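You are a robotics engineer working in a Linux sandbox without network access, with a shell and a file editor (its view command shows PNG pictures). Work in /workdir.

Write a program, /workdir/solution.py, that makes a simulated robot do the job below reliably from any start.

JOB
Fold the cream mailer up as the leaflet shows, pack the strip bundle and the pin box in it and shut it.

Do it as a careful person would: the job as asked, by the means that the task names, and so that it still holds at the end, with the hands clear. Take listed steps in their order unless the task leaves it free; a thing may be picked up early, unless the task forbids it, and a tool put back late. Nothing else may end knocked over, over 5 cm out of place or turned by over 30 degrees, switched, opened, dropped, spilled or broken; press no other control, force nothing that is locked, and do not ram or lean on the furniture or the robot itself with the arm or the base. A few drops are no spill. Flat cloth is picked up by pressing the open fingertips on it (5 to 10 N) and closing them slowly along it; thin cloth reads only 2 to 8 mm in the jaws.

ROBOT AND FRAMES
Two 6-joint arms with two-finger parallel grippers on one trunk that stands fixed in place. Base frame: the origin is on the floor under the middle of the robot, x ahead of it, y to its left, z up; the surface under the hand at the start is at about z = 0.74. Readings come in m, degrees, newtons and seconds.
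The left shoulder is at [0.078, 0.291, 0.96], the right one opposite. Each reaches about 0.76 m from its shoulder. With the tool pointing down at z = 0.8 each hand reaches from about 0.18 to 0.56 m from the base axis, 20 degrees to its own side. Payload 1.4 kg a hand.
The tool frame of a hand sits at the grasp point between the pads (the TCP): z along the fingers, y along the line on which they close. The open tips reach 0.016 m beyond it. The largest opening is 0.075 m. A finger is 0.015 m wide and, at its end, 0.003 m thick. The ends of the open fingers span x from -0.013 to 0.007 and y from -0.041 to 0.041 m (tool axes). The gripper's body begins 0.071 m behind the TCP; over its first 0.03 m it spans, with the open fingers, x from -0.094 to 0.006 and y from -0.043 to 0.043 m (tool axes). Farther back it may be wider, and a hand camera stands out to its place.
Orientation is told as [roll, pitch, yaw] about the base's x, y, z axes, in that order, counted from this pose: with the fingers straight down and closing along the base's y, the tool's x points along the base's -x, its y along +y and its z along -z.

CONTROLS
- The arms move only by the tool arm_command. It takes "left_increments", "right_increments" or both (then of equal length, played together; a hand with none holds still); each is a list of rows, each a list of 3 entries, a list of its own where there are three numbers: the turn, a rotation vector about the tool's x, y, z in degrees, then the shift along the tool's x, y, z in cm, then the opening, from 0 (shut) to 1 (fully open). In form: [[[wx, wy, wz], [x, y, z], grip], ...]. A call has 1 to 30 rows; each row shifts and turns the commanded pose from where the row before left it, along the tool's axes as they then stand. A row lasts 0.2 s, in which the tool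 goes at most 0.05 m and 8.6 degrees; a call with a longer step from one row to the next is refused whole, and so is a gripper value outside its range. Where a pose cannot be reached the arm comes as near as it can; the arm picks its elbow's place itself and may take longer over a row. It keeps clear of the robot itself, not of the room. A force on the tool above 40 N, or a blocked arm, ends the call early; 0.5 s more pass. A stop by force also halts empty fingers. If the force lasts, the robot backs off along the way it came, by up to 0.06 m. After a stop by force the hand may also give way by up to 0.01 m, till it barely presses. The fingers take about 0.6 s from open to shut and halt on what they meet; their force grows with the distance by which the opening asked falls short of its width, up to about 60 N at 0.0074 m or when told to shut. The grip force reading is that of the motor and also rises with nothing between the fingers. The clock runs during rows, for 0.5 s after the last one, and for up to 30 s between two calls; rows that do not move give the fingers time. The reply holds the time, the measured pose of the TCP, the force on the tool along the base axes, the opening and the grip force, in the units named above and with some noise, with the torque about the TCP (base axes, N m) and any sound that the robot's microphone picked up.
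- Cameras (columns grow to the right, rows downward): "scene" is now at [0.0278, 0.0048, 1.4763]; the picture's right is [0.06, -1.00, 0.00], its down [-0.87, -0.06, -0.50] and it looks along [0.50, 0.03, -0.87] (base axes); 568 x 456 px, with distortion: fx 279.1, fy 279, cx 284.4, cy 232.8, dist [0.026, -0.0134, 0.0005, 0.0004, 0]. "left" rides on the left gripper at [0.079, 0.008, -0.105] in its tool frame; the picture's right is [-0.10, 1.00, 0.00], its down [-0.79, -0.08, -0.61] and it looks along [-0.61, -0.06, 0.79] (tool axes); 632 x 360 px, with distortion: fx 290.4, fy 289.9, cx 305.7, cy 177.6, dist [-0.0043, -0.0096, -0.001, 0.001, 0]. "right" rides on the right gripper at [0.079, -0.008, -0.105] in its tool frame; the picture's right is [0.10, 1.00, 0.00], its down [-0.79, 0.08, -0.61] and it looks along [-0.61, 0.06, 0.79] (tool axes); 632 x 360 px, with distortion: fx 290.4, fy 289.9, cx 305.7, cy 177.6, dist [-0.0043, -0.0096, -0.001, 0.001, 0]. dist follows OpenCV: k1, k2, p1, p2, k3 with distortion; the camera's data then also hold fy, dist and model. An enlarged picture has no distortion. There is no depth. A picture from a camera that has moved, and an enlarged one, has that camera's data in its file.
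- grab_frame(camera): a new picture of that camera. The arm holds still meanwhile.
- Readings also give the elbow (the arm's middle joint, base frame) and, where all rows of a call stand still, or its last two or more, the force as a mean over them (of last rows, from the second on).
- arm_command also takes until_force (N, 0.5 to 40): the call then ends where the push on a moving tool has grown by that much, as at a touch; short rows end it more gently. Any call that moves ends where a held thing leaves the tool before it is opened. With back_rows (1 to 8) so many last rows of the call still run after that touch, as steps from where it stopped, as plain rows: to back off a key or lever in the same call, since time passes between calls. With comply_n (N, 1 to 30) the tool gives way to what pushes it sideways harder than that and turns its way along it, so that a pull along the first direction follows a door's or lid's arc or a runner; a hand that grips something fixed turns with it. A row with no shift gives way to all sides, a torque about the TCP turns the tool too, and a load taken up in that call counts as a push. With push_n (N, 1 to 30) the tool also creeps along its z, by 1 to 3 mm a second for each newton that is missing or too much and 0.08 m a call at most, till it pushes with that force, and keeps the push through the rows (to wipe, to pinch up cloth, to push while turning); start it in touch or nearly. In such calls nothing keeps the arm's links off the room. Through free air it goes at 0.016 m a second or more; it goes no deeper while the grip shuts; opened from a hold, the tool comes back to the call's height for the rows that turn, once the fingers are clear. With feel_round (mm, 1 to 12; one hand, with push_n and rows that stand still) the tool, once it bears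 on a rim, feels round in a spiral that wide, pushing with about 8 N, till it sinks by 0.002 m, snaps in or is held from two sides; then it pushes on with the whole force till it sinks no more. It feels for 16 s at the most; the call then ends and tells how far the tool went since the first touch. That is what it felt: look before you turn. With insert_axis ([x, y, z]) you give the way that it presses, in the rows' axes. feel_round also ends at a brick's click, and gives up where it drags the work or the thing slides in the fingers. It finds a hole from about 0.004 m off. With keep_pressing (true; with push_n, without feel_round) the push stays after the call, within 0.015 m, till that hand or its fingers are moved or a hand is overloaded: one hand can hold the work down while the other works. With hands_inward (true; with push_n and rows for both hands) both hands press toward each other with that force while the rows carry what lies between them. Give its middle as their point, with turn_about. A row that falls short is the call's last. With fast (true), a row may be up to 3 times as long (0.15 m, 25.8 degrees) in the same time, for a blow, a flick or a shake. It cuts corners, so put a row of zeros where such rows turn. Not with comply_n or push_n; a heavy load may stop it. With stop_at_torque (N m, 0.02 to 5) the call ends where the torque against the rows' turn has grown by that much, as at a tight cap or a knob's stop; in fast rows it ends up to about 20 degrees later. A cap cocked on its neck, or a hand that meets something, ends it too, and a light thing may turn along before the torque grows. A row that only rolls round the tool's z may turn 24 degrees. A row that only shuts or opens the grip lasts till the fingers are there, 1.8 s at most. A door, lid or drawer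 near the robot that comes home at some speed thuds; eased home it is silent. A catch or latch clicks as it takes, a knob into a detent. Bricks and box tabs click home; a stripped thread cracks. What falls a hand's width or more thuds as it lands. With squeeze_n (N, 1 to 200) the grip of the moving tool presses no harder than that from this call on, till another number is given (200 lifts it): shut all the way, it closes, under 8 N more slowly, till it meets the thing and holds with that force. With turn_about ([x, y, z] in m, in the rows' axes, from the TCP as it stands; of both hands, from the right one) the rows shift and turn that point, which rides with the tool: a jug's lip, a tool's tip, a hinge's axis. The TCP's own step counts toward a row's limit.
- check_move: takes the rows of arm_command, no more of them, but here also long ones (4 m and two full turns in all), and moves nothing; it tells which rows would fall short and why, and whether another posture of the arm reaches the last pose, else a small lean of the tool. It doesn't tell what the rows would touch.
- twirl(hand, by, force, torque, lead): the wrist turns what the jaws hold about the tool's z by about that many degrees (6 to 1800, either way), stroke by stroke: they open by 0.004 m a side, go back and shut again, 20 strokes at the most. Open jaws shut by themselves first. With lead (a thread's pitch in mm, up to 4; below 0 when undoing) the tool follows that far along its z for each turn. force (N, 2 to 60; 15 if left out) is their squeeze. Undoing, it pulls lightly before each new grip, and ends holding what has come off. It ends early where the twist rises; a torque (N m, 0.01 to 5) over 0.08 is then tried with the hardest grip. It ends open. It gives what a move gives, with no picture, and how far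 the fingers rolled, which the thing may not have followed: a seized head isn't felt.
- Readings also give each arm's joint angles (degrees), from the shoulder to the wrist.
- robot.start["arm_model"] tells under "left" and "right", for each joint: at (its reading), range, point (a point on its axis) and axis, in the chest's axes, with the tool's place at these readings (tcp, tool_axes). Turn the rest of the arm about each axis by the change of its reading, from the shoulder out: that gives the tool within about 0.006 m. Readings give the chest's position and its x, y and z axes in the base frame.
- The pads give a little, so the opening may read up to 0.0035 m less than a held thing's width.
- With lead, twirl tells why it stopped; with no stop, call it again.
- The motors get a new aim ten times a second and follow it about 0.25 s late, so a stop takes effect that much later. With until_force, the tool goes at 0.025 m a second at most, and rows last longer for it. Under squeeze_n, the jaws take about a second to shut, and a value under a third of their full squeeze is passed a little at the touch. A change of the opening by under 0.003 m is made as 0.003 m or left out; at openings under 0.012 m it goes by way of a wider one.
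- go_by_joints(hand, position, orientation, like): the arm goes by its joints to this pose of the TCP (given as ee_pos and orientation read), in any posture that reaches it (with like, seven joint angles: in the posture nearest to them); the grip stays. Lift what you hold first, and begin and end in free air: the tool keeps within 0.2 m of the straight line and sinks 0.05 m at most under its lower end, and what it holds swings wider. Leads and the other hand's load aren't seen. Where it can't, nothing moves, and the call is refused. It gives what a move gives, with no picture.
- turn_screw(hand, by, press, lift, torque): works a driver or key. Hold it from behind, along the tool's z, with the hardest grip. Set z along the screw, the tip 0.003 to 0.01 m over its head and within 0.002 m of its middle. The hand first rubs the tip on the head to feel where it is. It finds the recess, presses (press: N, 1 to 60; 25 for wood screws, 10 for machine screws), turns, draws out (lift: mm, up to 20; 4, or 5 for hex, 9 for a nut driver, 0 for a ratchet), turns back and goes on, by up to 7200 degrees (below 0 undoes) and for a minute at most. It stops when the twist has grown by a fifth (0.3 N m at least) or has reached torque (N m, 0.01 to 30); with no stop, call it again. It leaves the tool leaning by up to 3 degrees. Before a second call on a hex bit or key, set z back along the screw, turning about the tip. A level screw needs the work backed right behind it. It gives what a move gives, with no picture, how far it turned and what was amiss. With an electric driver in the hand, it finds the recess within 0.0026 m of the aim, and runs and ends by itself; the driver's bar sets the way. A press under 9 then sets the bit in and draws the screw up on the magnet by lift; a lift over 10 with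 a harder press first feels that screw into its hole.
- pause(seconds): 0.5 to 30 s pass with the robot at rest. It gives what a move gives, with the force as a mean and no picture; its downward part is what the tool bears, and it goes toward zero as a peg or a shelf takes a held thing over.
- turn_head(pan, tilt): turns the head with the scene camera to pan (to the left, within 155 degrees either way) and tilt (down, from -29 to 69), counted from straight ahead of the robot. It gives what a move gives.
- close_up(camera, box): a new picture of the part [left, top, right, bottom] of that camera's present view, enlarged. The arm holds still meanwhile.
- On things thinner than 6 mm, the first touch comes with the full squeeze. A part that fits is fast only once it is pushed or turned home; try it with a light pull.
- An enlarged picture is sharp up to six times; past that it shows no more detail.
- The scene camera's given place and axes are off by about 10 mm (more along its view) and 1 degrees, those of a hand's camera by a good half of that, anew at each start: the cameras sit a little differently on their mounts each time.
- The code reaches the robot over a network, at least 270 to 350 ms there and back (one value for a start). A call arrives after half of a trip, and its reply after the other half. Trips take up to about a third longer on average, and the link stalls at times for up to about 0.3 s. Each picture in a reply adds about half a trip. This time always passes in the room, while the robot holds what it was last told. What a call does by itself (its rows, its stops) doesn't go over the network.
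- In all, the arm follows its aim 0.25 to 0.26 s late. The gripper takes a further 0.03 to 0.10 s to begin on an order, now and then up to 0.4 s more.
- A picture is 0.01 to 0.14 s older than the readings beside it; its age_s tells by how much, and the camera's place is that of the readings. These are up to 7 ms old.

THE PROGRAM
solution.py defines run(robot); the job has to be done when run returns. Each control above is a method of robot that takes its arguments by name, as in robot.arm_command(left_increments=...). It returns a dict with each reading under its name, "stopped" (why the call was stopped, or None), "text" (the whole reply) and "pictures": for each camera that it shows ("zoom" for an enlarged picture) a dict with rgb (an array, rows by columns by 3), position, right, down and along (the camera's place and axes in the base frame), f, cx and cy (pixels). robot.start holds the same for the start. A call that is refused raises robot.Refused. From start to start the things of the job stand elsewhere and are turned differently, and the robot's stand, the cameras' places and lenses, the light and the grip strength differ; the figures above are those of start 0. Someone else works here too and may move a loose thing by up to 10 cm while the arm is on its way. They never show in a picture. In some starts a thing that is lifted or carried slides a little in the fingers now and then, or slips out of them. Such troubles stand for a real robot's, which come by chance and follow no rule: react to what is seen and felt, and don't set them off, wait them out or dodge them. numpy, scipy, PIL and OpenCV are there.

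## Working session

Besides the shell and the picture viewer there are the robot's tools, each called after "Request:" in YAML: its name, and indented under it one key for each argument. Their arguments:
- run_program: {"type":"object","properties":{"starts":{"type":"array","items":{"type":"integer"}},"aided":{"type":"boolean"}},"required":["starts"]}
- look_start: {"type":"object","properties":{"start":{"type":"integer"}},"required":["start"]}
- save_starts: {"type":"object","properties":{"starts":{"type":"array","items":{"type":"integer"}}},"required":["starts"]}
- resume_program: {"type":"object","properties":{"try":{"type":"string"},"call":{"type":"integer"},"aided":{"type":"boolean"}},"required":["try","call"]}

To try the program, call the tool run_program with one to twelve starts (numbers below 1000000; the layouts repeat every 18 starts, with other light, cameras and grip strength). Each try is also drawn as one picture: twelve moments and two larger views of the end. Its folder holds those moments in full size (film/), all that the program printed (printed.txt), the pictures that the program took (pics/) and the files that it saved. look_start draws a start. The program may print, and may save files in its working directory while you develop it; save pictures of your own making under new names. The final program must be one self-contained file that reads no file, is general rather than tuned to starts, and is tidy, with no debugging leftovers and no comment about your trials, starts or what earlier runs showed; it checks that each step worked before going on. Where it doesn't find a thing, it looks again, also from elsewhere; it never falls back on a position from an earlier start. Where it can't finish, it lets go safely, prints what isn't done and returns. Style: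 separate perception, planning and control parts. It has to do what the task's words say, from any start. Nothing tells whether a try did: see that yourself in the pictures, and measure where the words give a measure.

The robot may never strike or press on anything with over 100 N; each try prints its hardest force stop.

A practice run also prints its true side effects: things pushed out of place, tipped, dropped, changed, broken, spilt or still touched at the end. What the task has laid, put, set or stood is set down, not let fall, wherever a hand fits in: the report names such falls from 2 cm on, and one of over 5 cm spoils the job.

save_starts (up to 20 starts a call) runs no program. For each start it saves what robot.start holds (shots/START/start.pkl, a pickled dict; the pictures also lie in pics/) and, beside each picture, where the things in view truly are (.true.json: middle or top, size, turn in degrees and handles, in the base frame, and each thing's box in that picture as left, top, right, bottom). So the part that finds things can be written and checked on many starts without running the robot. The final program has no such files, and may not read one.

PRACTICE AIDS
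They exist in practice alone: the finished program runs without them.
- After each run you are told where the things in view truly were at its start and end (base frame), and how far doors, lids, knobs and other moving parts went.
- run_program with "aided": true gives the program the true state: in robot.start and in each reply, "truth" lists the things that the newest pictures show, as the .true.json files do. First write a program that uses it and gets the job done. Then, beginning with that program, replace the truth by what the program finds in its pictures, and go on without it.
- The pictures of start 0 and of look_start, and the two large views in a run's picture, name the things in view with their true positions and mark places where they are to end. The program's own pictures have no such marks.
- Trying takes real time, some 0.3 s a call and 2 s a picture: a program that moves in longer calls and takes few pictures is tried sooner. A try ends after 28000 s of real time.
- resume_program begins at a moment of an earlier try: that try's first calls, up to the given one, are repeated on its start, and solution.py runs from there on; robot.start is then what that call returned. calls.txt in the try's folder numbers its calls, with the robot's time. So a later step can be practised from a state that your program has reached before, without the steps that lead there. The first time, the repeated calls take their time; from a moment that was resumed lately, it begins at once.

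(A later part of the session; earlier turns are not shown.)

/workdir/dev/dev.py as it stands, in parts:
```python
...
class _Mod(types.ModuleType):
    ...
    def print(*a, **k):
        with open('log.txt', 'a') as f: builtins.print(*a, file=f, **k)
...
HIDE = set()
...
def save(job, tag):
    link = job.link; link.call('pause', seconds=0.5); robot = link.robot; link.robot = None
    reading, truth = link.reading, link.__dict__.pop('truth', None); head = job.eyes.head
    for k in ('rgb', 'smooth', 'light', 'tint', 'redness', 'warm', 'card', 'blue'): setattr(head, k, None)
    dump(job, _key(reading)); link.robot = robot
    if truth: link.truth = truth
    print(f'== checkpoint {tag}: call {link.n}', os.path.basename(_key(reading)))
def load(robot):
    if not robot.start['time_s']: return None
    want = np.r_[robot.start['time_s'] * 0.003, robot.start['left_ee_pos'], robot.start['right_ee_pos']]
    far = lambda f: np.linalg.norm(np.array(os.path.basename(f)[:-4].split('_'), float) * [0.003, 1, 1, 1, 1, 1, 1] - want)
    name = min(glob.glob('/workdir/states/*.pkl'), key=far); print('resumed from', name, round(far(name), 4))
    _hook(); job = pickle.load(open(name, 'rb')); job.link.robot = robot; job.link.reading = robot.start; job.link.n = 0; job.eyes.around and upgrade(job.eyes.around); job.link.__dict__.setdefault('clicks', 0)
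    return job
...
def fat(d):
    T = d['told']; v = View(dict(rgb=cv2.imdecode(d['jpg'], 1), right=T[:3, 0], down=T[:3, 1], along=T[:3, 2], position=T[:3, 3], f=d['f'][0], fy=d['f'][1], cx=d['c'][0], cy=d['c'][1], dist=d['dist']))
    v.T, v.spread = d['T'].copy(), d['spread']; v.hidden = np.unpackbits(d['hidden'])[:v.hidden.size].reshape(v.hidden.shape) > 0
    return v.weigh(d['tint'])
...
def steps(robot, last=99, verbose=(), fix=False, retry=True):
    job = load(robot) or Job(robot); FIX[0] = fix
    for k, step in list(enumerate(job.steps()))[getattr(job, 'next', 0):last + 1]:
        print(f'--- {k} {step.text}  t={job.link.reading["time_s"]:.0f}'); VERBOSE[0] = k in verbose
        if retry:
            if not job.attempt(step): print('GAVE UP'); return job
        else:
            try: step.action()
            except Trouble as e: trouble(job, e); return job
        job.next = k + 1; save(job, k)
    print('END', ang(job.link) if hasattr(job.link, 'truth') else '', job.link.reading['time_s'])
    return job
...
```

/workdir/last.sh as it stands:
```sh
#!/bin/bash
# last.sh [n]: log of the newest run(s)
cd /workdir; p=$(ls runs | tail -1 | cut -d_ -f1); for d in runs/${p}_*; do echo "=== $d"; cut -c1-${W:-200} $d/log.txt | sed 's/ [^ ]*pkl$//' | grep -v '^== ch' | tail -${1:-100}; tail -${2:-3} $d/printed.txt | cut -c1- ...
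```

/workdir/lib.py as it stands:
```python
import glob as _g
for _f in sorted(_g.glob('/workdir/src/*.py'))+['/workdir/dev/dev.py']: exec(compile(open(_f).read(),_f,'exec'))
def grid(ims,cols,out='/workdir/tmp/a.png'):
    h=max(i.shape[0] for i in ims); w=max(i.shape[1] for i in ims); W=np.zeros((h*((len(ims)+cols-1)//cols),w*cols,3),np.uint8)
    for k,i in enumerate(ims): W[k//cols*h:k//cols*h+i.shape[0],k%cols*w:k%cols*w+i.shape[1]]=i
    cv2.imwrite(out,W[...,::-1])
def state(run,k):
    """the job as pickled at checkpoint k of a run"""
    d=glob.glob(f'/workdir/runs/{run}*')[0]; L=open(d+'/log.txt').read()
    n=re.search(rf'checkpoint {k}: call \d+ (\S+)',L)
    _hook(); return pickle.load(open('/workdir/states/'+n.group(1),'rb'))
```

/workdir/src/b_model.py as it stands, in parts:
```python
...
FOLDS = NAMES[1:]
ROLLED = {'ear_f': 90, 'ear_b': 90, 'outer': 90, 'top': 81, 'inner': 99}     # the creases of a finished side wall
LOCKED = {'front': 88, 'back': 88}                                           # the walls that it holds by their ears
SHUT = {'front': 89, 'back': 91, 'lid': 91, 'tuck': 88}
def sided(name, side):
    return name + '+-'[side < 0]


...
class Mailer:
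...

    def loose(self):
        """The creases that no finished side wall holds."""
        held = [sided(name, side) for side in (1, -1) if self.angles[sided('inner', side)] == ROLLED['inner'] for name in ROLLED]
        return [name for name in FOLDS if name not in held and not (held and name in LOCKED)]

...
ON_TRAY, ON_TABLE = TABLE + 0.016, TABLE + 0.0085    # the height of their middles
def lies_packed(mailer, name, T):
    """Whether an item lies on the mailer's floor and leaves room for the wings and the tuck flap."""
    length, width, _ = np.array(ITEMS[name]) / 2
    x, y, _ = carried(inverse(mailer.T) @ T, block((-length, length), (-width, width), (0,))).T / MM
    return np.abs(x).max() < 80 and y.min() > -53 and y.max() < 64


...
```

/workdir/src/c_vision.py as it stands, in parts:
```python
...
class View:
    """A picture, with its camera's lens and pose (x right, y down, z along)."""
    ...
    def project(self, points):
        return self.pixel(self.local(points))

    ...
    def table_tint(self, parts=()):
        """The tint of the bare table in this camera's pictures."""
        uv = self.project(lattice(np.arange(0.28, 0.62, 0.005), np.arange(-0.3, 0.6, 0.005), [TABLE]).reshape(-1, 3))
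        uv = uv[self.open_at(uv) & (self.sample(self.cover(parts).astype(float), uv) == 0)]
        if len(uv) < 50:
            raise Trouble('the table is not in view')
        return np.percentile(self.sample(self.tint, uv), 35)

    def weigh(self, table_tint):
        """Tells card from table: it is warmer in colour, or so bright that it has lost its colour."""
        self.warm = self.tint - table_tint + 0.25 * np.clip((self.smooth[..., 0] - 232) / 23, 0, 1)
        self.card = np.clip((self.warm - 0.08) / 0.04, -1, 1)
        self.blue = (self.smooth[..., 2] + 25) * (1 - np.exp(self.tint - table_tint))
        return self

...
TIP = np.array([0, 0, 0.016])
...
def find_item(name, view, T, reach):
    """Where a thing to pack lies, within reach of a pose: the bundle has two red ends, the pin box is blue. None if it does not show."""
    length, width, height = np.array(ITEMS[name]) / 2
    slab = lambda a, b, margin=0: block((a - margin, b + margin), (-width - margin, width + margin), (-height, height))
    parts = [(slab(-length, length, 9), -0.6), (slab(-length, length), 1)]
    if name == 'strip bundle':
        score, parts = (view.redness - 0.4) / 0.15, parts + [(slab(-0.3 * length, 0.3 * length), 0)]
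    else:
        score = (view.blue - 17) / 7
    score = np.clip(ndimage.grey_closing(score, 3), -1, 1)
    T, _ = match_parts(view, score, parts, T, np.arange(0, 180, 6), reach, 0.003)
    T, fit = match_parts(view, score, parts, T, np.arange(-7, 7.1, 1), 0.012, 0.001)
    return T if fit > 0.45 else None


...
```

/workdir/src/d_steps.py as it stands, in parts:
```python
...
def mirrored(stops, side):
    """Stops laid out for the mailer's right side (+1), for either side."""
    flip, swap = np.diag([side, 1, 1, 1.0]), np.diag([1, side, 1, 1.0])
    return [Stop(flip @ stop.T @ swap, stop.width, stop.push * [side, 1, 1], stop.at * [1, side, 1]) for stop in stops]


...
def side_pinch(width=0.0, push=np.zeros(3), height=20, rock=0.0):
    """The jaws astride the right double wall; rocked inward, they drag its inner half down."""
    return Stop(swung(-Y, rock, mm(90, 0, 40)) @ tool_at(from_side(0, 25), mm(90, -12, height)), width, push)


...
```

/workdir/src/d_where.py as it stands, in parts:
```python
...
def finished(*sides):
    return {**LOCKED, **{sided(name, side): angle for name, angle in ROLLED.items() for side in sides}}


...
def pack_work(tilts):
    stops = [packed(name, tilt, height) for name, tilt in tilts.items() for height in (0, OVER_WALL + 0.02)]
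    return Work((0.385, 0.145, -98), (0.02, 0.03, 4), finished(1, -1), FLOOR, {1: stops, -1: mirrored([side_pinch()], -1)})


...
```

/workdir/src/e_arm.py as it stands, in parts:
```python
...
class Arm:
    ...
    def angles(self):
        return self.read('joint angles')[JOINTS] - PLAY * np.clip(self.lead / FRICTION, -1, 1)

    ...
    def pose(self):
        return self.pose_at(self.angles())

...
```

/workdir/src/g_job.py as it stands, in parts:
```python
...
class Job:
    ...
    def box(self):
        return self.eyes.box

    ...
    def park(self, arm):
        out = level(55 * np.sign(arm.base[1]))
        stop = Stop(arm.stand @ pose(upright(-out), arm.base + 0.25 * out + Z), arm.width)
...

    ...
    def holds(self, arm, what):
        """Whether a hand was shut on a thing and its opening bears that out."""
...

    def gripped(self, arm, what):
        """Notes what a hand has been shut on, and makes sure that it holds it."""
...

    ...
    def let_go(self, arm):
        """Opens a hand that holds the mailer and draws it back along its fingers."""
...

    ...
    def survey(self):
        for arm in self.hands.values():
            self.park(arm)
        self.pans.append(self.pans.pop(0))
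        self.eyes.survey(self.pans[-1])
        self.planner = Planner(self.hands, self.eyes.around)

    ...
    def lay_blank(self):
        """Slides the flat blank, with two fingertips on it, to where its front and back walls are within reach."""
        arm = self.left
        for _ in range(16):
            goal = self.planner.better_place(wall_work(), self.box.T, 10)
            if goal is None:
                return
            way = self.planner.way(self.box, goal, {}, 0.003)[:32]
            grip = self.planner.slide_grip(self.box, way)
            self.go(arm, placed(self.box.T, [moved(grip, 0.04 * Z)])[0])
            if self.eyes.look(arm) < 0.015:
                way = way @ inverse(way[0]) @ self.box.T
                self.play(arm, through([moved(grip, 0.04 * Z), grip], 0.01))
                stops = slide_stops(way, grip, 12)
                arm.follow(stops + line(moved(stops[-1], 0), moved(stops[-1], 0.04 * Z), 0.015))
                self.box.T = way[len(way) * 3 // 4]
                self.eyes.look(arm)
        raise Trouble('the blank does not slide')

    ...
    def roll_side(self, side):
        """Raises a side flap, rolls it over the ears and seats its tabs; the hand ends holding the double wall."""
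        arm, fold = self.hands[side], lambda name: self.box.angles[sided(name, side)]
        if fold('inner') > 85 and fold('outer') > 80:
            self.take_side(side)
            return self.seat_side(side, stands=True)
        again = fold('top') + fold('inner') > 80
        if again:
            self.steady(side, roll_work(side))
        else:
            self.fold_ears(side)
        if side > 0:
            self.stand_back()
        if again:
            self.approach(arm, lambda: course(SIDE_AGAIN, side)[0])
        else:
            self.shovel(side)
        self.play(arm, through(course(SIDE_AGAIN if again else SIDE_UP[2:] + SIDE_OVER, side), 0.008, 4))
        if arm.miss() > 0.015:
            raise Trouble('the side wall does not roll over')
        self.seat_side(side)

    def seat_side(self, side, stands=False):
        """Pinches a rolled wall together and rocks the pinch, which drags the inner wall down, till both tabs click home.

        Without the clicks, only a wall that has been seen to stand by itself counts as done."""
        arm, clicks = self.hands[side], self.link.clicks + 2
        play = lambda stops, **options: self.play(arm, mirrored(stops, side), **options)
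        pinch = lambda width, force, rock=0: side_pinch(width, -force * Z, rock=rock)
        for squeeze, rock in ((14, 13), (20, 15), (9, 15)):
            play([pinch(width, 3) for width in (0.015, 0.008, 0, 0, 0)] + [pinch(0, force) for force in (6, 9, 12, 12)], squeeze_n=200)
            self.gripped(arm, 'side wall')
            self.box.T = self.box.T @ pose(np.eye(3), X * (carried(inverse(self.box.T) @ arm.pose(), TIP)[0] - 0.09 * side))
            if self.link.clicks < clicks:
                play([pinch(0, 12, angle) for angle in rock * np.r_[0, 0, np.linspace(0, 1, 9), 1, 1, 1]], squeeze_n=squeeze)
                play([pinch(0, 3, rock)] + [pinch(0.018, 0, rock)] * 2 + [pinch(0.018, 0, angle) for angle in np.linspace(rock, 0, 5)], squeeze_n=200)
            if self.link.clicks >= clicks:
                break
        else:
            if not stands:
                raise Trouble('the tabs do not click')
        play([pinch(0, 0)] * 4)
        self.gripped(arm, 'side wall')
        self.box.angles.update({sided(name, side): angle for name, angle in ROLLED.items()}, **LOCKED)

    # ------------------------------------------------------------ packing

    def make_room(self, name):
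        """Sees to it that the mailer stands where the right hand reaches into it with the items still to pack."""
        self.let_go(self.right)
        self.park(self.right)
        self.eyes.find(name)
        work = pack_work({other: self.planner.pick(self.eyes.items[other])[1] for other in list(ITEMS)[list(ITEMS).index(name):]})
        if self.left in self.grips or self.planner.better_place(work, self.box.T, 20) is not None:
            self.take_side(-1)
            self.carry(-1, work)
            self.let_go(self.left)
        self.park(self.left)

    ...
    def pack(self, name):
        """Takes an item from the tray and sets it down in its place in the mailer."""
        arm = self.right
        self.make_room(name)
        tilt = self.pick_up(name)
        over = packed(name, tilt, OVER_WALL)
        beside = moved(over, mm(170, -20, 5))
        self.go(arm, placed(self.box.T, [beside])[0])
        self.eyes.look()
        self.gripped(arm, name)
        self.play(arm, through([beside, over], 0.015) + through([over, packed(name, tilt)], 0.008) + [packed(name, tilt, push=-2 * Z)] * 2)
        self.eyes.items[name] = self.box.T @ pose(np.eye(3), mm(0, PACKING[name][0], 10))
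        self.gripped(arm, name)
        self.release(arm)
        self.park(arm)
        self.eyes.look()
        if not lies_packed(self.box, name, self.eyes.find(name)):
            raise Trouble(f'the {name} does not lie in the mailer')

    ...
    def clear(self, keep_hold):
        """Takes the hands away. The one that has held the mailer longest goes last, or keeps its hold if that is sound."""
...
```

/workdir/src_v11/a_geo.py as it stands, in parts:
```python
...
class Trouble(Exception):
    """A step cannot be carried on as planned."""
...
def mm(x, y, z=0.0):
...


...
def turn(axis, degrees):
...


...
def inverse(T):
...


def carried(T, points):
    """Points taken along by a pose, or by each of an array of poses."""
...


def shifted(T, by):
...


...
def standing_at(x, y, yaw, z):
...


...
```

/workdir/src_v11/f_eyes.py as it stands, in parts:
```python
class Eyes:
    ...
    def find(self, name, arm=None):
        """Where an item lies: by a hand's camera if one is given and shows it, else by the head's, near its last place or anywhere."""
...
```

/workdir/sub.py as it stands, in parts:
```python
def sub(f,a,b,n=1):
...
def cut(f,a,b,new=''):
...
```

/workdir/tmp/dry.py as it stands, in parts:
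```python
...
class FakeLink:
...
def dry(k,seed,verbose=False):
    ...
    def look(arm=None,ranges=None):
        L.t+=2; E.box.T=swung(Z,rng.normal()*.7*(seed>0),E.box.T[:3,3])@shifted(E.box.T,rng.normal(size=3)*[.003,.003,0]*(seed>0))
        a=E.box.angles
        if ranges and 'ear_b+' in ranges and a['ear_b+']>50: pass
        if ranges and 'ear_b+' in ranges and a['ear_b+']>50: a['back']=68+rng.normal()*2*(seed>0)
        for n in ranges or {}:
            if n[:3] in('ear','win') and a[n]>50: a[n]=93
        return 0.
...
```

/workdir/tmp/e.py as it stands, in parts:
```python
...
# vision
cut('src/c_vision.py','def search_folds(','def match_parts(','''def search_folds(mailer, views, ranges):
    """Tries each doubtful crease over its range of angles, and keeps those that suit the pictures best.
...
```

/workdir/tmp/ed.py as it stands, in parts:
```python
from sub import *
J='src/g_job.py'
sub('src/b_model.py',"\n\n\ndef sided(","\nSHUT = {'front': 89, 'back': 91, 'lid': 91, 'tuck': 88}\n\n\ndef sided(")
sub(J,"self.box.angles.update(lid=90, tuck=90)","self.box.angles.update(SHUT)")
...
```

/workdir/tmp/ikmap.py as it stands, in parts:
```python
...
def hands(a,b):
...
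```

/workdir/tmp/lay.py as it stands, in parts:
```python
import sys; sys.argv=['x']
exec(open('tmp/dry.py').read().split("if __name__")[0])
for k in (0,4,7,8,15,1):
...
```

```bash
cd /workdir; W=210 ./last.sh 170
```

```text
=== runs/078_start17
 43 r[ 90 -15  14] w14 F[ 6 -2 12] front=89 back=84 ear_f+=90 ear_b+=90 outer+=90 top+=80 inner+=101  box [ 0 -2 -1] t 0
 44 r[ 90 -15  15] w14 F[ 5 -2 11] front=89 back=84 ear_f+=90 ear_b+=90 outer+=90 top+=80 inner+=101  box [ 0 -2 -1] t 0
 44 r <lambda> miss [-6.1  2.8 -4.4] [ 2.3  2.9 -1.7] F [-0.9 -5.3 11.5] w 0.0139 g 17.8 front=89 back=84 ear_f+=90 ear_b+=90 outer+=90 top+=80 inner+=101 wing+=1 ear_b-=-7 top-=1 | [0.363, 0.222, 0.742] -74.0 
   # 45 right hand out of reach, approached as far as the arm can: row 2 (row 2: the arm would meet the other arm; short by 0.017 m and 2.0 degrees)
roll the right wall: the arm was stopped: out of reach
TROUBLE the arm was stopped: out of reach ['attempt:1951', 'roll_side:1787', 'seat_side:1802', '<lambda>:1794', 'play:1541', 'follow:1366', 'drive:1262']
     front=89 back=88 ear_f+=90 ear_b+=90 outer+=90 top+=79 inner+=101 wing+=1 ear_b-=-7 top-=1 | [0.363, 0.221, 0.742] -74.0 t0 [0.0022, 0.018]
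   # 47 right hand out of reach, approached as far as the arm can: row 4 (row 4: the arm would meet the other arm; short by 0.014 m and 0.0 degrees)
while clearing the right hand: the arm was stopped: out of reach
   # 48 right hand out of reach, approached as far as the arm can: row 1 (row 1: the arm would meet the other arm; short by 0.025 m and 5.0 degrees)
while clearing the right hand: the arm was stopped: out of reach
 49  look - 153/222 moved 2 err [-0.1  1.7  1.8] outer+=91(90) front=65(89) back=89(88) ear_b+=90(90) ear_f+=77(90) | top+=48(79) inner+=62(100)
 50 l[-53 -56  17] w2 F[ 0 -1  3] front=89 back=88 ear_f+=90 ear_b+=90 outer+=90 top+=79 inner+=100  box [ 0 -2 -2] t 0
roll the right wall: no free way for the right arm
TROUBLE no free way for the right arm ['attempt:1951', 'roll_side:1779', 'stand_back:1746', 'go:1520', 'route:758']
     front=89 back=88 ear_f+=90 ear_b+=90 outer+=90 top+=79 inner+=100 wing+=1 ear_b-=-7 top-=1 | [0.362, 0.221, 0.741] -74.0 t0 [0.0022, 0.0381]
   # 52 right hand out of reach, approached as far as the arm can: row 4 (row 4: the arm would meet the other arm; short by 0.013 m and 0.0 degrees)
while clearing the right hand: the arm was stopped: out of reach
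while clearing the right hand: no free way for the right arm
 53 l[-52 -55  31] w22 F[ 2 -1 -2] front=89 back=88 ear_f+=90 ear_b+=90 outer+=90 top+=79 inner+=100  box [ 0 -2 -2] t 0
 54 l[-64 -58  62] w22 F[ 2  0 -3] front=89 back=88 ear_f+=90 ear_b+=90 outer+=90 top+=79 inner+=100  box [ 0 -2 -2] t 0
 55 l[-72 -56  93] w22 F[ 1  0 -3] front=89 back=88 ear_f+=90 ear_b+=90 outer+=90 top+=79 inner+=100  box [ 0 -2 -2] t 0
 56 l[-74 -57 117] w22 F[ 2  1 -2] front=89 back=88 ear_f+=90 ear_b+=90 outer+=90 top+=79 inner+=100  box [ 0 -2 -2] t 0
while clearing the right hand: no free way for the right arm
 58  look - 313/374 moved 1 err [-0.2  2.4  1.9] outer+=90(90) front=65(89) back=88(88) ear_b+=90(90) ear_f+=80(90) | 
roll the right wall: no free way for the right arm
TROUBLE no free way for the right arm ['attempt:1951', 'roll_side:1771', 'take_side:1584', 'take:1571', 'approach:1533', 'go:1520', 'route:758']
     front=89 back=88 lid=4 ear_f+=90 ear_b+=90 outer+=90 top+=79 inner+=100 wing+=1 | [0.362, 0.221, 0.741] -74.0 t0 [0.022, 0.0378]
 60 r[ 95 -20  10] w38 F[-1  3 -1] front=89 back=88 ear_f+=90 ear_b+=90 outer+=90 top+=79 inner+=100  box [ 0 -3 -3] t 0
 61 r[ 92 -24  37] w38 F[-1  2 -1] front=89 back=88 ear_f+=90 ear_b+=90 outer+=90 top+=79 inner+=100  box [ -3 -10  -5] t 0
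 62 r[ 89 -34  67] w38 F[-1  1 -2] front=89 back=88 ear_f+=90 ear_b+=90 outer+=90 top+=79 inner+=100  box [ -3 -10  -5] t 0
 63 r[ 85 -31  96] w38 F[ 3 -3  1] front=89 back=88 ear_f+=90 ear_b+=90 outer+=90 top+=79 inner+=100  box [ -3 -10  -5] t 0
 66 l[-317  -68  242] w22 F[ 2 -2 -1] front=89 back=88  box [ -3 -10  -5] t 0
 67  look - 424/471 moved 13 err [0.4 3.8 2.8] outer+=90(nan) front=89(89) back=88(88) ear_b+=98(nan) ear_f+=85(nan) | 
 70  look r 259/284 214/279 moved 3 err [0.3 0.9 2. ]  | ear_b+=98(90)
 71 r[ 89 -23  56] w35 F[ 7 -7  0] front=89 back=88 ear_f+=90 ear_b+=90 outer+=90 top+=79 inner+=100  box [ 0 -1 -2] t 0
 72 r[ 88 -12  30] w9 F[ 3 -4  0] front=89 back=88 ear_f+=90 ear_b+=90 outer+=90 top+=79 inner+=101  box [ 1 -1 -2] t 0
 73 r[ 88 -12  30] w9 F[ 3 -3  0] front=89 back=88 ear_f+=90 ear_b+=90 outer+=90 top+=79 inner+=101  box [ 1 -1 -2] t 0
 73 r take     miss [-0.2  0.2  1.9] [ 0.4 -0.3  0.3] F [-2.3 -3.7  0.3] w 0.0087 g 51.0 front=89 back=88 lid=4 ear_f+=90 ear_b+=90 outer+=90 top+=79 inner+=101 wing+=1 | [0.355, 0.217, 0.742] -76.0 t0
 74 r[ 88 -17   7] w8 F[ 1 -2  3] front=89 back=88 ear_f+=90 ear_b+=90 outer+=90 top+=79 inner+=101  box [ 1 -1 -7] t 0
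 75 r[ 88 -18   6] w8 F[ 0 -1 10] front=89 back=88 ear_f+=90 ear_b+=90 outer+=90 top+=79 inner+=101  box [ 1 -1 -7] t 0
 76 r[ 89 -18   5] w8 F[-1  0 10] front=89 back=88 ear_f+=90 ear_b+=90 outer+=90 top+=79 inner+=101  box [ 1 -1 -7] t 0
 76 r <lambda> miss [ -6.7  -7.6 -12.7] [-1.7  1.6  0.6] F [-0.2  1.  10.4] w 0.0084 g 50.5 front=89 back=88 lid=4 ear_f+=90 ear_b+=90 outer+=90 top+=79 inner+=101 wing+=1 | [0.355, 0.212, 0.741] -76.0 t0
 77 r[ 90 -18   6] w9 F[ 5 -3  8] front=89 back=88 ear_f+=90 ear_b+=90 outer+=90 top+=79 inner+=101  box [ 1 -2 -2] t 0
 78 r[ 90 -19   6] w10 F[2 2 9] front=89 back=88 ear_f+=90 ear_b+=90 outer+=90 top+=79 inner+=101  box [ 1 -1  1] t 0
 79 r[ 91 -19   5] w14 F[1 0 9] front=89 back=88 ear_f+=90 ear_b+=90 outer+=90 top+=79 inner+=101  box [ 1 -1  7] t 0
 80 r[ 90 -19   5] w14 F[ 2  1 10] front=89 back=88 ear_f+=90 ear_b+=90 outer+=90 top+=79 inner+=101  box [ 1 -1  7] t 0
 80 r <lambda> miss [ -8.6  10.9 -12.4] [ 3.4  3.8 -1.5] F [ 1.1 -2.2 10.3] w 0.0136 g 17.9 front=89 back=88 lid=4 ear_f+=90 ear_b+=90 outer+=90 top+=79 inner+=101 wing+=1 | [0.356, 0.221, 0.741] -76.0 t0
 81 r[ 89 -20  19] w18 F[ 2 -1  1] front=89 back=88 ear_f+=90 ear_b+=90 outer+=90 top+=78 inner+=101  box [2 3 2] t 0
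 82 r[ 91 -21  14] w18 F[-4  4 -1] front=89 back=88 ear_f+=90 ear_b+=90 outer+=90 top+=79 inner+=101  box [3 3 2] t 0
 82 r <lambda> miss [-1.1 -1.1 -3.7] [-0.6  0.2  0.3] F [ 3.   4.9 -1.1] w 0.0183 g 0.1 front=89 back=88 lid=4 ear_f+=90 ear_b+=90 outer+=90 top+=79 inner+=101 wing+=1 | [0.36, 0.215, 0.741] -74.0 t0
 83 r[ 88 -22  12] w9 F[-3  3  1] front=89 back=88 ear_f+=90 ear_b+=90 outer+=90 top+=79 inner+=102  box [ 2  5 -1] t 0
 84 r[ 88 -24  11] w9 F[-2  2  9] front=89 back=88 ear_f+=90 ear_b+=90 outer+=90 top+=79 inner+=102  box [ 2  5 -1] t 0
 85 r[ 88 -24  11] w9 F[-3  3  9] front=89 back=88 ear_f+=90 ear_b+=90 outer+=90 top+=79 inner+=102  box [ 2  5 -1] t 0
 85 r <lambda> miss [-5.2 -2.3 -7.6] [-0.9  1.   0.7] F [1.8 3.7 9. ] w 0.0087 g 46.7 front=89 back=88 lid=4 ear_f+=90 ear_b+=90 outer+=90 top+=79 inner+=102 wing+=1 | [0.362, 0.212, 0.742] -75.0 t0
 86 r[ 89 -23  10] w9 F[ 5 -5 11] front=89 back=88 ear_f+=90 ear_b+=90 outer+=90 top+=79 inner+=101  box [ 1  5 -1] t 0
 87 r[ 90 -24  10] w10 F[ 8 -6 10] front=89 back=88 ear_f+=90 ear_b+=90 outer+=90 top+=79 inner+=101  box [1 7 7] t 0
 88 r[ 91 -23  10] w12 F[ 2  1 12] front=89 back=88 ear_f+=90 ear_b+=90 outer+=90 top+=79 inner+=101  box [ 0  8 17] t 0
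 89 r[ 91 -23  10] w12 F[ 6 -2 11] front=89 back=88 ear_f+=90 ear_b+=90 outer+=90 top+=79 inner+=101  box [ 0  8 17] t 0
 89 r <lambda> miss [-5.  19.5 -6.4] [ 6.1  3.8 -1.7] F [-0.8 -6.2 10.9] w 0.0124 g 23.6 front=89 back=88 lid=4 ear_f+=90 ear_b+=90 outer+=90 top+=79 inner+=101 wing+=1 | [0.365, 0.23, 0.741] -77.0 t0
 90 r[ 88 -26  24] w18 F[ 4 -3  2] front=89 back=88 ear_f+=90 ear_b+=90 outer+=90 top+=79 inner+=101  box [2 9 7] t 0
 91 r[ 90 -26  15] w17 F[-5  6 -1] front=89 back=88 ear_f+=90 ear_b+=90 outer+=90 top+=79 inner+=100  box [ 2 10  3] t 0
 91 r <lambda> miss [-1.2 -0.9 -3.3] [-0.3  0.2  0. ] F [ 4.3  6.4 -1.4] w 0.0174 g 0.1 front=89 back=88 lid=4 ear_f+=90 ear_b+=90 outer+=90 top+=79 inner+=100 wing+=1 | [0.367, 0.215, 0.741] -75.0 t0
 92 r[ 88 -26  12] w9 F[-2  1  0] front=89 back=88 ear_f+=90 ear_b+=90 outer+=90 top+=79 inner+=101  box [ 1 10 -2] t 0
 93 r[ 88 -27  10] w9 F[ 2 -2  9] front=89 back=88 ear_f+=90 ear_b+=90 outer+=90 top+=79 inner+=101  box [ 1 10 -2] t 0
 94 r[ 89 -27  10] w8 F[ 1 -3  9] front=89 back=88 ear_f+=90 ear_b+=90 outer+=90 top+=79 inner+=101  box [ 1 10 -2] t 0
 94 r <lambda> miss [-4.6 -4.  -8.4] [-0.9  1.   0.5] F [-2.4 -2.1  8.8] w 0.0084 g 49.5 front=89 back=88 lid=3 ear_f+=90 ear_b+=90 outer+=90 top+=79 inner+=101 wing+=1 | [0.367, 0.211, 0.742] -76.0 t0
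 95 r[ 89 -28   9] w9 F[ 2 -3 10] front=89 back=88 ear_f+=90 ear_b+=90 outer+=90 top+=79 inner+=101  box [1 9 1] t 0
 96 r[ 90 -28   9] w13 F[ 3 -1 10] front=89 back=88 ear_f+=90 ear_b+=90 outer+=90 top+=79 inner+=101  box [1 9 1] t 0
 97 r[ 91 -29   9] w16 F[ 7 -4 11] front=89 back=88 ear_f+=90 ear_b+=90 outer+=90 top+=79 inner+=101  box [ 1 10  3] t 0
 98 r[ 91 -29   9] w16 F[ 6 -4 11] front=89 back=88 ear_f+=90 ear_b+=90 outer+=90 top+=79 inner+=101  box [ 1 10  3] t 0
 98 r <lambda> miss [-6.3  3.3 -9.5] [ 2.3  3.3 -1.6] F [-1.9 -6.9 11.1] w 0.0164 g 13.2 front=89 back=88 lid=3 ear_f+=90 ear_b+=90 outer+=90 top+=79 inner+=101 wing+=1 | [0.368, 0.213, 0.741] -76.0 t0
 99 r[ 88 -29  25] w18 F[ 8 -7  2] front=89 back=88 ear_f+=90 ear_b+=90 outer+=90 top+=78 inner+=101  box [ 2 14  3] t 0
100 r[ 89 -27  14] w18 F[-6  6 -2] front=89 back=89 ear_f+=90 ear_b+=90 outer+=90 top+=79 inner+=100  box [ 1 12  2] t 0
100 r <lambda> miss [-1.5 -0.2 -4. ] [-0.4  0.   0.2] F [ 3.9  7.  -2.3] w 0.0177 g 0.1 front=89 back=89 lid=3 ear_f+=90 ear_b+=90 outer+=90 top+=79 inner+=100 wing+=1 | [0.37, 0.212, 0.741] -76.0 t0
101 r[ 88 -27  14] w8 F[-4  3  1] front=89 back=89 ear_f+=90 ear_b+=90 outer+=90 top+=79 inner+=101  box [ 1 12  1] t 0
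101 r <lambda> miss [-1.6 -0.9 -4.5] [-0.3  0.2  0.2] F [2.3 4.9 0.8] w 0.0084 g 51.1 front=89 back=89 lid=3 ear_f+=90 ear_b+=90 outer+=90 top+=79 inner+=101 wing+=1 | [0.37, 0.211, 0.742] -76.0 t0
--- 8 fold the left ears in  t=519
     place [0.414, 0.204, -95.09] 0 strain 0
104  look - 300/327 moved 14 err [ 0.2 -0.4  3.8]  | 
108  look l 300/328 67/88 moved 7 err [-0.4  2.3  0. ] ear_b-=-6(-6) back=88(nan) | 
109 l fold_fla miss [-1.7  1.  -0.9] [-0.3  0.3  0.3] F [-2.4  2.3  3.7] w 0.0 g 38.7 front=89 back=89 ear_f+=90 ear_b+=90 outer+=90 top+=79 inner+=101 ear_b-=157 | [0.441, 0.199, 0.741] -95.0 t0
111 l fold_fla miss [ 0.   0.5 -1. ] [-0.3 -0.1  0. ] F [-0.6 -0.3 -2.5] w 0.0 g 38.0 front=89 ear_f+=90 ear_b+=90 outer+=90 top+=79 inner+=101 ear_b-=92 | [0.441, 0.199, 0.741] -95.0 t0
113  look l 303/328 118/167 moved 2 err [-0.4  2.  -1.2] ear_b-=92(92) back=88(nan) | 
116  look l 289/314 163/230 moved 4 err [-0.5 -0.8 -0.3] ear_f-=-0(0) front=88(89) | 
117 l fold_fla miss [-6.5  0.5 -2. ] [-0.5  1.2  0.2] F [-0.5  0.7  1.4] w 0.0 g 38.2 front=89 back=89 ear_f+=90 ear_b+=90 outer+=90 top+=79 inner+=101 wing+=1 ear_f-=168 ear_b-=92 | [0.441, 0.199, 0.741] -95.0
119 l fold_fla miss [-0.4  0.6 -0.9] [-0.2 -0.   0.2] F [ 0.9 -1.3 -2.6] w 0.0 g 38.5 front=89 ear_f+=90 ear_b+=90 outer+=90 top+=79 inner+=101 ear_f-=99 ear_b-=92 | [0.441, 0.199, 0.741] -95.0 t0
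121  look l 295/316 172/268 moved 3 err [-0.4  1.3 -2. ] ear_f-=99(99) front=88(89) | 
--- 9 roll the left wall  t=574
124 r[ 88 -27  16] w8 F[-8  4 -2] front=89 back=89 ear_f-=99 ear_b-=92  box [  0 -17   9] t 1
125  look - 303/332 moved 3 err [-0.2  3.1  1.9]  | 
126 r[ 89 -28  12] w9 F[-8  4  7] front=89 back=89 ear_f-=99 ear_b-=92  box [ 0 -4 -2] t 0
129  look l 302/333 223/279 moved 7 err [-0.3  1.5 -1.8]  | 
130 r[ 89 -26  15] w8 F[-10   4  -2] front=89 back=89 top-=0 inner-=0  box [0 1 2] t 3
131 r[ 89 -27  16] w8 F[-10   6  -3] front=89 back=89 top-=0 inner-=0  box [ 0  1 -1] t 6
131 r shovel   miss [-2.6 -5.  -6.5] [-1.3  0.8  0.4] F [ 6.8  9.  -2.7] w 0.0084 g 50.8 front=89 back=89 lid=3 ear_f+=90 ear_b+=90 outer+=90 top+=79 inner+=101 wing+=1 | [0.426, 0.203, 0.753] -95.0 t6
132 l[-241  -52   35] w4 F[-4  2 -1] front=89 back=89 outer-=1 top-=0 inner-=0  box [ 0  1 -1] t 6
133 l[-219  -36   16] w4 F[0 0 2] front=89 back=89 outer-=1 top-=0 inner-=0  box [ 0  1 -1] t 6
134 l[-208  -29    5] w4 F[-1  0  2] front=89 back=89 ear_f-=99 outer-=1 top-=0 inner-=0  box [ 0  2 -1] t 6
134 l shovel   miss [-1.1  0.3 -1.4] [-0.2  0.5  0.4] F [-0.2  1.1  2. ] w 0.004 g 0.0 front=89 back=89 ear_f+=90 ear_b+=90 outer+=90 top+=79 inner+=101 wing+=1 ear_f-=99 | [0.427, 0.203, 0.753] -95.0 t6
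135 l[-191  -28   41] w4 F[ 0 -1 -3] r[ 89 -27  20] w8 F[10 -4  1] front=89 back=89 ear_f-=99 outer-=16 top-=9 inner-=8  box [-1  7 -2] t 2
136 l[-183  -29   49] w4 F[ 3 -2 -1] r[ 89 -28  19] w8 F[12 -4  1] front=89 back=89 ear_f-=99 outer-=24 top-=9 inner-=8  box [-1  9  0] t 1
137 l[-167  -24   71] w4 F[-3  0  0] r[ 88 -28  24] w8 F[11 -5  0] front=89 ear_f-=99 ear_b-=92 outer-=39 top-=8 inner-=7  box [-1  6 -2] t 1
138 r[ 88 -29  12] w9 F[ 9 -5  5] front=89 ear_f-=99 ear_b-=92 outer-=42 top-=6 inner-=5  box [-1  4 -4] t 0
140  look l 316/335 183/230 moved 10 err [-0.2  0.5 -2.1] outer-=44(42) top-=4(6) inner-=4(5) | 
141 l[-145  -15   82] w4 F[-5  2 -1] front=89 ear_f-=99 ear_b-=92 outer-=58 top-=6 inner-=5  box [ 0 -1  2] t 0
142 l[-117  -13   95] w4 F[-6  4 -3] front=89 ear_f-=99 ear_b-=92 outer-=77 top-=5 inner-=4  box [ 0 -1  2] t 0
143 l[-95 -14  89] w23 F[ 1 -2  1] front=89 ear_f-=99 ear_b-=92 outer-=90 top-=8 inner-=6  box [ 0 -1  2] t 0
144 l[-81 -13  74] w56 F[-1 -2  5] front=89 ear_f-=99 ear_b-=92 outer-=90 top-=30 inner-=14  box [ 0 -1  2] t 0
145 l[-74 -13  60] w58 F[-4  4  0] front=89 ear_f-=99 ear_b-=92 outer-=90 top-=58 inner-=13  box [ 0 -1  2] t 0
146 l[-74 -14  51] w54 F[-3  4  0] front=89 ear_f-=99 ear_b-=92 outer-=90 top-=80 inner-=12  box [ 0 -1  2] t 0
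147 l[-74 -15  29] w45 F[-1  2  3] front=89 ear_f-=95 ear_b-=92 outer-=90 top-=98 inner-=29  box [ 0 -1  2] t 0
148 l[-84 -15  18] w23 F[-2 -1 10] front=89 ear_f-=92 ear_b-=92 outer-=90 top-=97 inner-=63  box [ 0 -1  2] t 0
148 l roll_sid miss [-4.3 -0.5 -0.4] [-1.2  0.9  0.5] F [-1.1  2.   9.6] w 0.0229 g 20.0 front=89 ear_f+=90 ear_b+=90 outer+=90 top+=80 inner+=100 ear_f-=92 ear_b-=92 outer-=90 top-=97 inner-=63 | [0.433, 0.201
149 l[-89 -15  18] w8 F[ 1 -2  8] front=89 ear_f-=90 ear_b-=90 outer-=90 top-=70 inner-=110  box [ 0 -1  2] t 0
150 l[-89 -16  17] w8 F[ 2 -2 16] front=89 ear_f-=90 ear_b-=90 outer-=90 top-=70 inner-=110  box [ 0 -1  2] t 0
151 l[-89 -17  17] w8 F[ 0 -2 16] front=89 ear_f-=90 ear_b-=90 outer-=90 top-=70 inner-=110  box [ 0 -1  2] t 0
151 l <lambda> miss [-5.4  2.  -1.8] [-0.5  1.  -0. ] F [-1.8  0.3 16.3] w 0.0084 g 51.3 front=89 ear_f+=90 ear_b+=90 outer+=90 top+=80 inner+=100 ear_f-=90 ear_b-=90 outer-=90 top-=70 inner-=110 | [0.433, 0.20
152 l[-90 -16  17] w9 F[ 0  1 15] front=89 ear_f-=90 ear_b-=90 outer-=90 top-=72 inner-=108  box [ 0 -1  1] t 0
   # 153 heard: click, click
153 l[-90 -16  16] w11 F[-4  1 16] front=89 ear_f-=90 ear_b-=90 outer-=90 top-=80 inner-=101  box [ 0 -1  1] t 0
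154 l[-92 -16  15] w14 F[-3 -4 17] front=89 ear_f-=90 ear_b-=90 outer-=90 top-=80 inner-=101  box [ 0 -1  1] t 0
155 l[-91 -16  15] w14 F[-3 -2 17] front=89 ear_f-=90 ear_b-=90 outer-=90 top-=80 inner-=101  box [ 0 -1  1] t 0
155 l <lambda> miss [-5.  -2.3 -3.6] [-3.   0.7  1.6] F [-2.   3.2 17. ] w 0.0143 g 16.7 front=89 ear_f+=90 ear_b+=90 outer+=90 top+=80 inner+=100 ear_f-=90 ear_b-=90 outer-=90 top-=80 inner-=101 | [0.433, 0.20
156 l[-91 -14  19] w18 F[-1  0  3] front=89 ear_f-=90 ear_b-=90 outer-=90 top-=79 inner-=100  box [ 0 -1  1] t 0
157 l[-89 -12  18] w18 F[ 0 -1 -2] front=89 ear_f-=90 ear_b-=90 outer-=90 top-=80 inner-=100  box [ 0 -1  1] t 0
157 l <lambda> miss [-1.2  0.2 -0.8] [-0.1 -0.  -0. ] F [-0.8 -0.4 -2. ] w 0.0177 g 0.2 front=89 ear_f+=90 ear_b+=90 outer+=90 top+=80 inner+=100 ear_f-=90 ear_b-=90 outer-=90 top-=80 inner-=100 | [0.433, 0.201
158 l[-90 -13  18] w9 F[1 0 0] front=89 ear_f-=90 ear_b-=90 outer-=90 top-=80 inner-=100  box [ 0 -1  1] t 0
158 l <lambda> miss [-1.6  0.8 -0.9] [0.1 0.1 0.1] F [-0.3 -1.1 -0.3] w 0.0087 g 51.0 front=89 ear_f+=90 ear_b+=90 outer+=90 top+=80 inner+=100 ear_f-=90 ear_b-=90 outer-=90 top-=80 inner-=100 | [0.433, 0.201, 
--- 10 pack the strip bundle  t=634
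162  find strip bundle 1 [ 0.41 -0.07 28.  ] (0, 2, 0, 1)
     place [0.353, 0.195, -98.241] 6 strain 0
164  look - 282/355 moved 4 err [-0.3  3.7  1.3]  | 
168  find strip bundle 1 [ 0.4  -0.08 29.  ] (-8, -3, 0, 2)
173  look - 322/392 moved 2 err [-0.6  3.6  2.1]  | 
174 r pack     miss [-0.8 -0.4  2. ] [0.1 0.3 0.1] F [-2.2 -3.8  6.6] w 0.0372 g 15.1 front=89 back=89 lid=3 ear_f+=90 ear_b+=90 outer+=90 top+=79 inner+=100 ear_b-=90 outer-=90 top-=80 inner-=99 | [0.366, 0.19
178  look - 350/412 moved 1 err [-0.5  3.7  2. ]  | 
179  find strip bundle 1 [   0.39    0.2  -100.35] (2, 3, -3, -1)
--- 11 pack the pin box  t=690
181  find pin box 1 [ 0.36  0.01 20.  ] (0, 2, 0, 0)
183  find pin box 1 [ 0.36  0.   22.  ] (-8, -3, 0, 2)
pack the pin box: the right hand does not hold the pin box
TROUBLE the right hand does not hold the pin box ['attempt:1951', 'pack:1857', 'pick_up:1840', 'gripped:1565']
     front=89 back=89 lid=3 ear_f+=90 ear_b+=90 outer+=90 top+=79 inner+=100 wing+=1 inner-=99 | [0.366, 0.196, 0.741] -98.0 t0 [0.0304, 0.0]
190  look - 356/413 moved 1 err [-0.5  3.5  2. ]  | 
191  find pin box 1 [ 0.4  -0.07 17.  ] (0, 3, 0, 1)
193  find pin box 1 [ 0.4  -0.07 17.  ] (-7, -3, 0, 1)
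198  look - 327/389 moved 1 err [-0.5  3.7  2.2]  | 
199 r pack     miss [1.3 0.7 5.2] [ 0.6 -0.6 -0.2] F [-2.4 -3.2  4.6] w 0.0443 g 15.0 front=89 back=89 ear_f+=90 ear_b+=90 outer+=90 top+=79 inner+=100 ear_f-=90 ear_b-=90 outer-=90 top-=80 inner-=99 | [0.371, 
203  look - 345/411 moved 9 err [-0.   2.3  2.7]  | 
pack the pin box: the pin box is not to be seen
TROUBLE the pin box is not to be seen ['attempt:1951', 'pack:1869', 'find:1464']
     front=89 lid=-2 tuck=-1 ear_f-=90 ear_b-=90 outer-=90 top-=80 inner-=99 | [0.372, 0.194, 0.741] -97.0 t0 [0.0304, 0.0505]
209  look - 346/407 moved 1 err [-0.   3.   2.4]  | 
pack the pin box: the pin box is not to be seen
TROUBLE the pin box is not to be seen ['attempt:1951', 'pack:1856', 'make_room:1818', 'find:1464']
     front=89 lid=-2 tuck=-1 ear_f-=90 ear_b-=90 outer-=90 top-=80 inner-=99 | [0.372, 0.194, 0.741] -97.0 t0 [0.0304, 0.0505]
215  look - 348/408 moved 0 err [-0.   3.   2.4]  | 
pack the pin box: the pin box is not to be seen
TROUBLE the pin box is not to be seen ['attempt:1951', 'pack:1856', 'make_room:1818', 'find:1464']
     front=89 lid=-2 tuck=-1 ear_f-=90 ear_b-=90 outer-=90 top-=80 inner-=99 | [0.372, 0.194, 0.741] -97.0 t0 [0.0304, 0.0505]
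221  look - 347/405 moved 0 err [-0.   3.1  2.4]  | 
pack the pin box: the pin box is not to be seen
TROUBLE the pin box is not to be seen ['attempt:1951', 'pack:1856', 'make_room:1818', 'find:1464']
     front=89 lid=-2 tuck=-1 ear_f-=90 ear_b-=90 outer-=90 top-=80 inner-=99 | [0.372, 0.194, 0.741] -97.0 t0 [0.0304, 0.0505]
227  look - 345/410 moved 0 err [0.  2.9 2.5]  | 
pack the pin box: the pin box is not to be seen
TROUBLE the pin box is not to be seen ['attempt:1951', 'pack:1856', 'make_room:1818', 'find:1464']
     front=89 lid=-2 tuck=-1 ear_f-=90 ear_b-=90 outer-=90 top-=80 inner-=99 | [0.372, 0.194, 0.741] -97.0 t0 [0.0304, 0.0505]
GAVE UP
```

```bash
cd /workdir; ls runs/078_start17/find_*; cat > tmp/fi.py <<'E'
from lib import *
import sys
ims=[]
for a in sys.argv[1:]:
    r,n=a.split(':'); name,views,tr,G=pickle.load(open(glob.glob(f'runs/{r}*/find_{int(n):03d}.pkl')[0],'rb')); v=fat(views[0]); t=tr[name]
    T=G@pose(turn(Z,t['yaw']),t['centre']); u=v.project(T[:3,3]).astype(int); s=np.s_[max(0,u[1]-70):u[1]+70,max(0,u[0]-110):u[0]+110]
    score=(v.redness-.4)/.15 if 'strip' in name else (v.blue-17)/7
    print(a,name,v.rgb[u[1]-8:u[1]+8,u[0]-8:u[0]+8].reshape(-1,3).mean(0),np.percentile(v.blue[u[1]-10:u[1]+10,u[0]-20:u[0]+20],(10,50,90)),np.percentile(v.warm[u[1]-10:u[1]+10,u[0]-20:u[0]+20],(10,50,90)))
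    ims+=[cv2.resize(x[s],None,fx=2,fy=2) for x in (v.rgb,np.dstack([np.clip(score*127+128,0,255).astype(np.uint8)]*3))]
grid(ims,2)
E
python3 tmp/fi.py 078:205 078:191
```

```text
runs/078_start17/find_162.pkl
runs/078_start17/find_168.pkl
runs/078_start17/find_179.pkl
runs/078_start17/find_181.pkl
runs/078_start17/find_183.pkl
runs/078_start17/find_191.pkl
runs/078_start17/find_193.pkl
runs/078_start17/find_205.pkl
runs/078_start17/find_211.pkl
runs/078_start17/find_217.pkl
runs/078_start17/find_223.pkl
runs/078_start17/find_229.pkl
078:205 pin box [236.2  233.95 239.74] [ 6.25  9.62 15.53] [-0.07  0.01  0.13]
078:191 pin box [130.71 147.7  175.18] [29.44 55.19 63.88] [-0.42 -0.34 -0.16]
```

View /workdir/tmp/a.png

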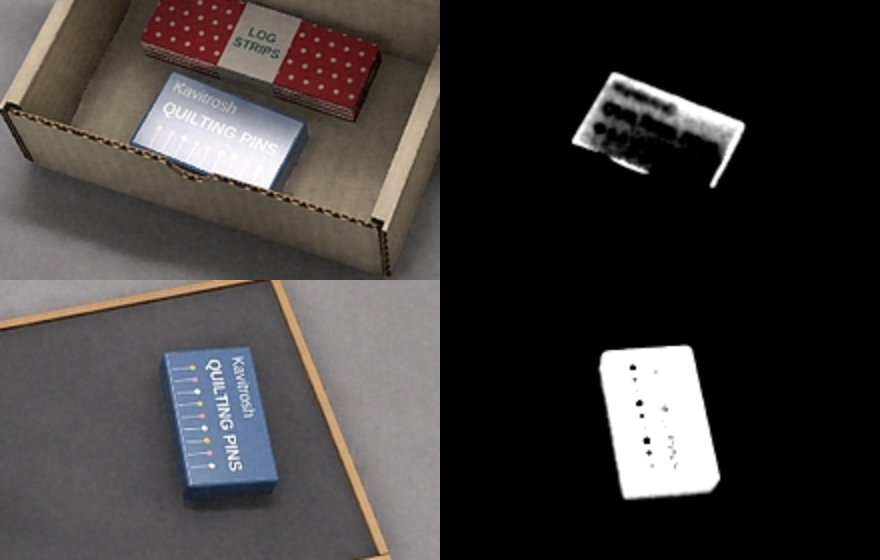

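```bash
cd /workdir; python3 - <<'E'
from sub import *
sub('src/c_vision.py',"""        self.blue = (self.smooth[..., 2] + 25) * (1 - np.exp(self.tint - table_tint))
""","""        blue = self.smooth[..., 2] + 25
        self.blue = blue * (1 - np.exp(self.tint - table_tint)) - np.interp(blue, (190, 260), (17, 0))
""")
sub('src/c_vision.py',"score = (view.blue - 17) / 7","score = view.blue / 7")
sub('src/c_vision.py','''or so bright that it has lost its colour."""''','''or so bright that it has lost its colour. Glare also pales what is blue."""''')
sub('tmp/fi.py',"(v.blue-17)/7","v.blue/7")
cut('src/g_job.py',"    def seat_side(","    # ------------------------------------------------------------ packing",'''    def seat_side(self, side, stands=False):
        """Pinches a rolled wall together and rocks the pinch, which drags the inner wall down, till both tabs click home.

        Without the clicks, only a wall that has been seen to stand by itself counts as done."""
        arm, holder, clicks = self.hands[side], self.hands[-side], self.link.clicks + 2
        play = lambda stops, **options: self.play(arm, mirrored(stops, side), **options)
        pinch = lambda width, force, rock=0: side_pinch(width, -force * Z, rock=rock)
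        self.box.angles.update({sided(name, side): angle for name, angle in PINCHED.items()})
        for squeeze, rock in ((14, 13), (20, 15), (9, 15)):
            play([pinch(width, 3) for width in (0.015, 0.008, 0, 0, 0)] + [pinch(0, force) for force in (6, 9, 12, 12)], squeeze_n=200)
            self.gripped(arm, 'side wall')
            self.box.T = self.box.T @ pose(np.eye(3), X * (carried(inverse(self.box.T) @ arm.pose(), TIP)[0] - 0.09 * side))
            self.let_go(holder)
            self.park(holder)
            play([pinch(0, 12, angle) for angle in rock * np.r_[0, 0, np.linspace(0, 1, 9), 1, 1, 1]], squeeze_n=squeeze)
            if stands or self.link.clicks >= clicks:
                self.box.angles.update(finished(side))
            play([pinch(0, 3, rock)] + [pinch(0.018, 0, rock)] * 2 + [pinch(0.018, 0, angle) for angle in np.linspace(rock, 0, 5)], squeeze_n=200)
            if self.box.locked(side):
                play([pinch(0, 0)] * 4)
                self.eyes.look()
                return
        raise Trouble('the tabs do not click')

''')
sub('src/b_model.py',"LOCKED = {","PINCHED = {'outer': 90, 'top': 70, 'inner': 110}                             # those of one whose tabs are not yet in\nLOCKED = {")
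sub('src/b_model.py','''    def loose(self):
        """The creases that no finished side wall holds."""
        held = [sided(name, side) for side in (1, -1) if self.angles[sided('inner', side)] == ROLLED['inner'] for name in ROLLED]
''','''    def locked(self, side):
        return self.angles[sided('inner', side)] == ROLLED['inner']

    def loose(self):
        """The creases that no finished side wall holds."""
        held = [sided(name, side) for side in (1, -1) if self.locked(side) for name in ROLLED]
''')
sub('src/g_job.py',"        if fold('inner') > 85 and fold('outer') > 80:\n","        if self.box.locked(side):\n            return\n        if fold('inner') > 85 and fold('outer') > 80:\n")
sub('src/g_job.py',"""        self.let_go(self.right)
        self.park(self.right)
        self.eyes.find(name)
        work = pack_work(""","""        work = pack_work(""")
sub('src/g_job.py',"""        arm = self.right
        self.make_room(name)
""","""        arm = self.right
        self.let_go(arm)
        self.park(arm)
        if lies_packed(self.box, name, self.eyes.find(name)):
            return
        self.make_room(name)
""")
sub('src/g_job.py',"""        self.park(arm)
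        self.eyes.look()
        if not lies_packed(self.box, name, self.eyes.find(name)):
""","""        self.eyes.look(arm)
        if not lies_packed(self.box, name, self.eyes.find(name, arm)):
""")
sub('dev/dev.py',"        job.next = k + 1; save(job, k)","        job.next = k + 1; save(job, k); HIDE.update(set(FOLDS) - set(job.box.loose()))")
sub('dev/dev.py',"    print('END', ang","    HIDE.clear(); print('END', ang")
sub('tmp/dry.py',"        if ranges and 'ear_b+' in ranges and a['ear_b+']>50: pass\n","")
E
cat > tmp/fi2.py <<'E'
from lib import *
import sys,lib
bad=0;n=0
for f in sorted(glob.glob('runs/0*/find_*.pkl')):
    name,views,tr,G=pickle.load(open(f,'rb'))
    if name!='pin box' or name not in tr or G is None: continue
    v=fat(views[0]); t=tr[name]; T=G@pose(turn(Z,t['yaw']),t['centre'])
    R=find_item(name,v,shifted(T,mm(20,10)),.15); n+=1
    print(f[5:],None if R is None else ((R[:3,3]-T[:3,3])[:2]*1000).round())
E
python3 tmp/fi2.py | tr '\n' ' '; cat > tmp/fi3.py <<'E'
from lib import *
import json
for k in range(18):
    st=pickle.load(open(f'shots/{k}/start.pkl','rb')); v=View(st['pictures']['scene']); v.weigh(v.table_tint())
    T=find_item('pin box',v,standing_at(.4,-.15,0,ON_TRAY),.3); print(k,None if T is None else T[:2,3].round(2),end=' ')
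E
echo; python3 tmp/fi3.py
```

```text
066_start2/find_054.pkl [2. 3.] 066_start2/find_056.pkl [ 4. -2.] 072_start2/find_071.pkl [2. 3.] 072_start2/find_073.pkl [ 4. -2.] 073_start11/find_193.pkl [1. 3.] 073_start11/find_195.pkl [ 5. -7.] 073_start7/find_221.pkl [0. 1.] 073_start7/find_223.pkl [ 0. -2.] 073_start7/find_235.pkl [5. 1.] 078_start17/find_181.pkl [1. 2.] 078_start17/find_183.pkl [-8. -3.] 078_start17/find_191.pkl [0. 2.] 078_start17/find_193.pkl [-7. -3.] 078_start17/find_205.pkl [3. 1.] 078_start17/find_211.pkl [3. 1.] 078_start17/find_217.pkl [3. 1.] 078_start17/find_223.pkl [3. 1.] 078_start17/find_229.pkl [4. 2.] 
0 [ 0.35 -0.22] 1 [ 0.38 -0.17] 2 [ 0.45 -0.12] 3 [ 0.47 -0.16] 4 [ 0.36 -0.17] 5 [ 0.42 -0.03] 6 [ 0.42 -0.21] 7 [ 0.42 -0.17] 8 [ 0.32 -0.06] 9 [ 0.48 -0.32] 10 [ 0.35 -0.14] 11 [ 0.44 -0.22] 12 [ 0.42 -0.07] 13 [ 0.33 -0.13] 14 [ 0.55 -0.01] 15 [ 0.25 -0.23] 16 [ 0.38 -0.02] 17 [0.37 0.01] 
```

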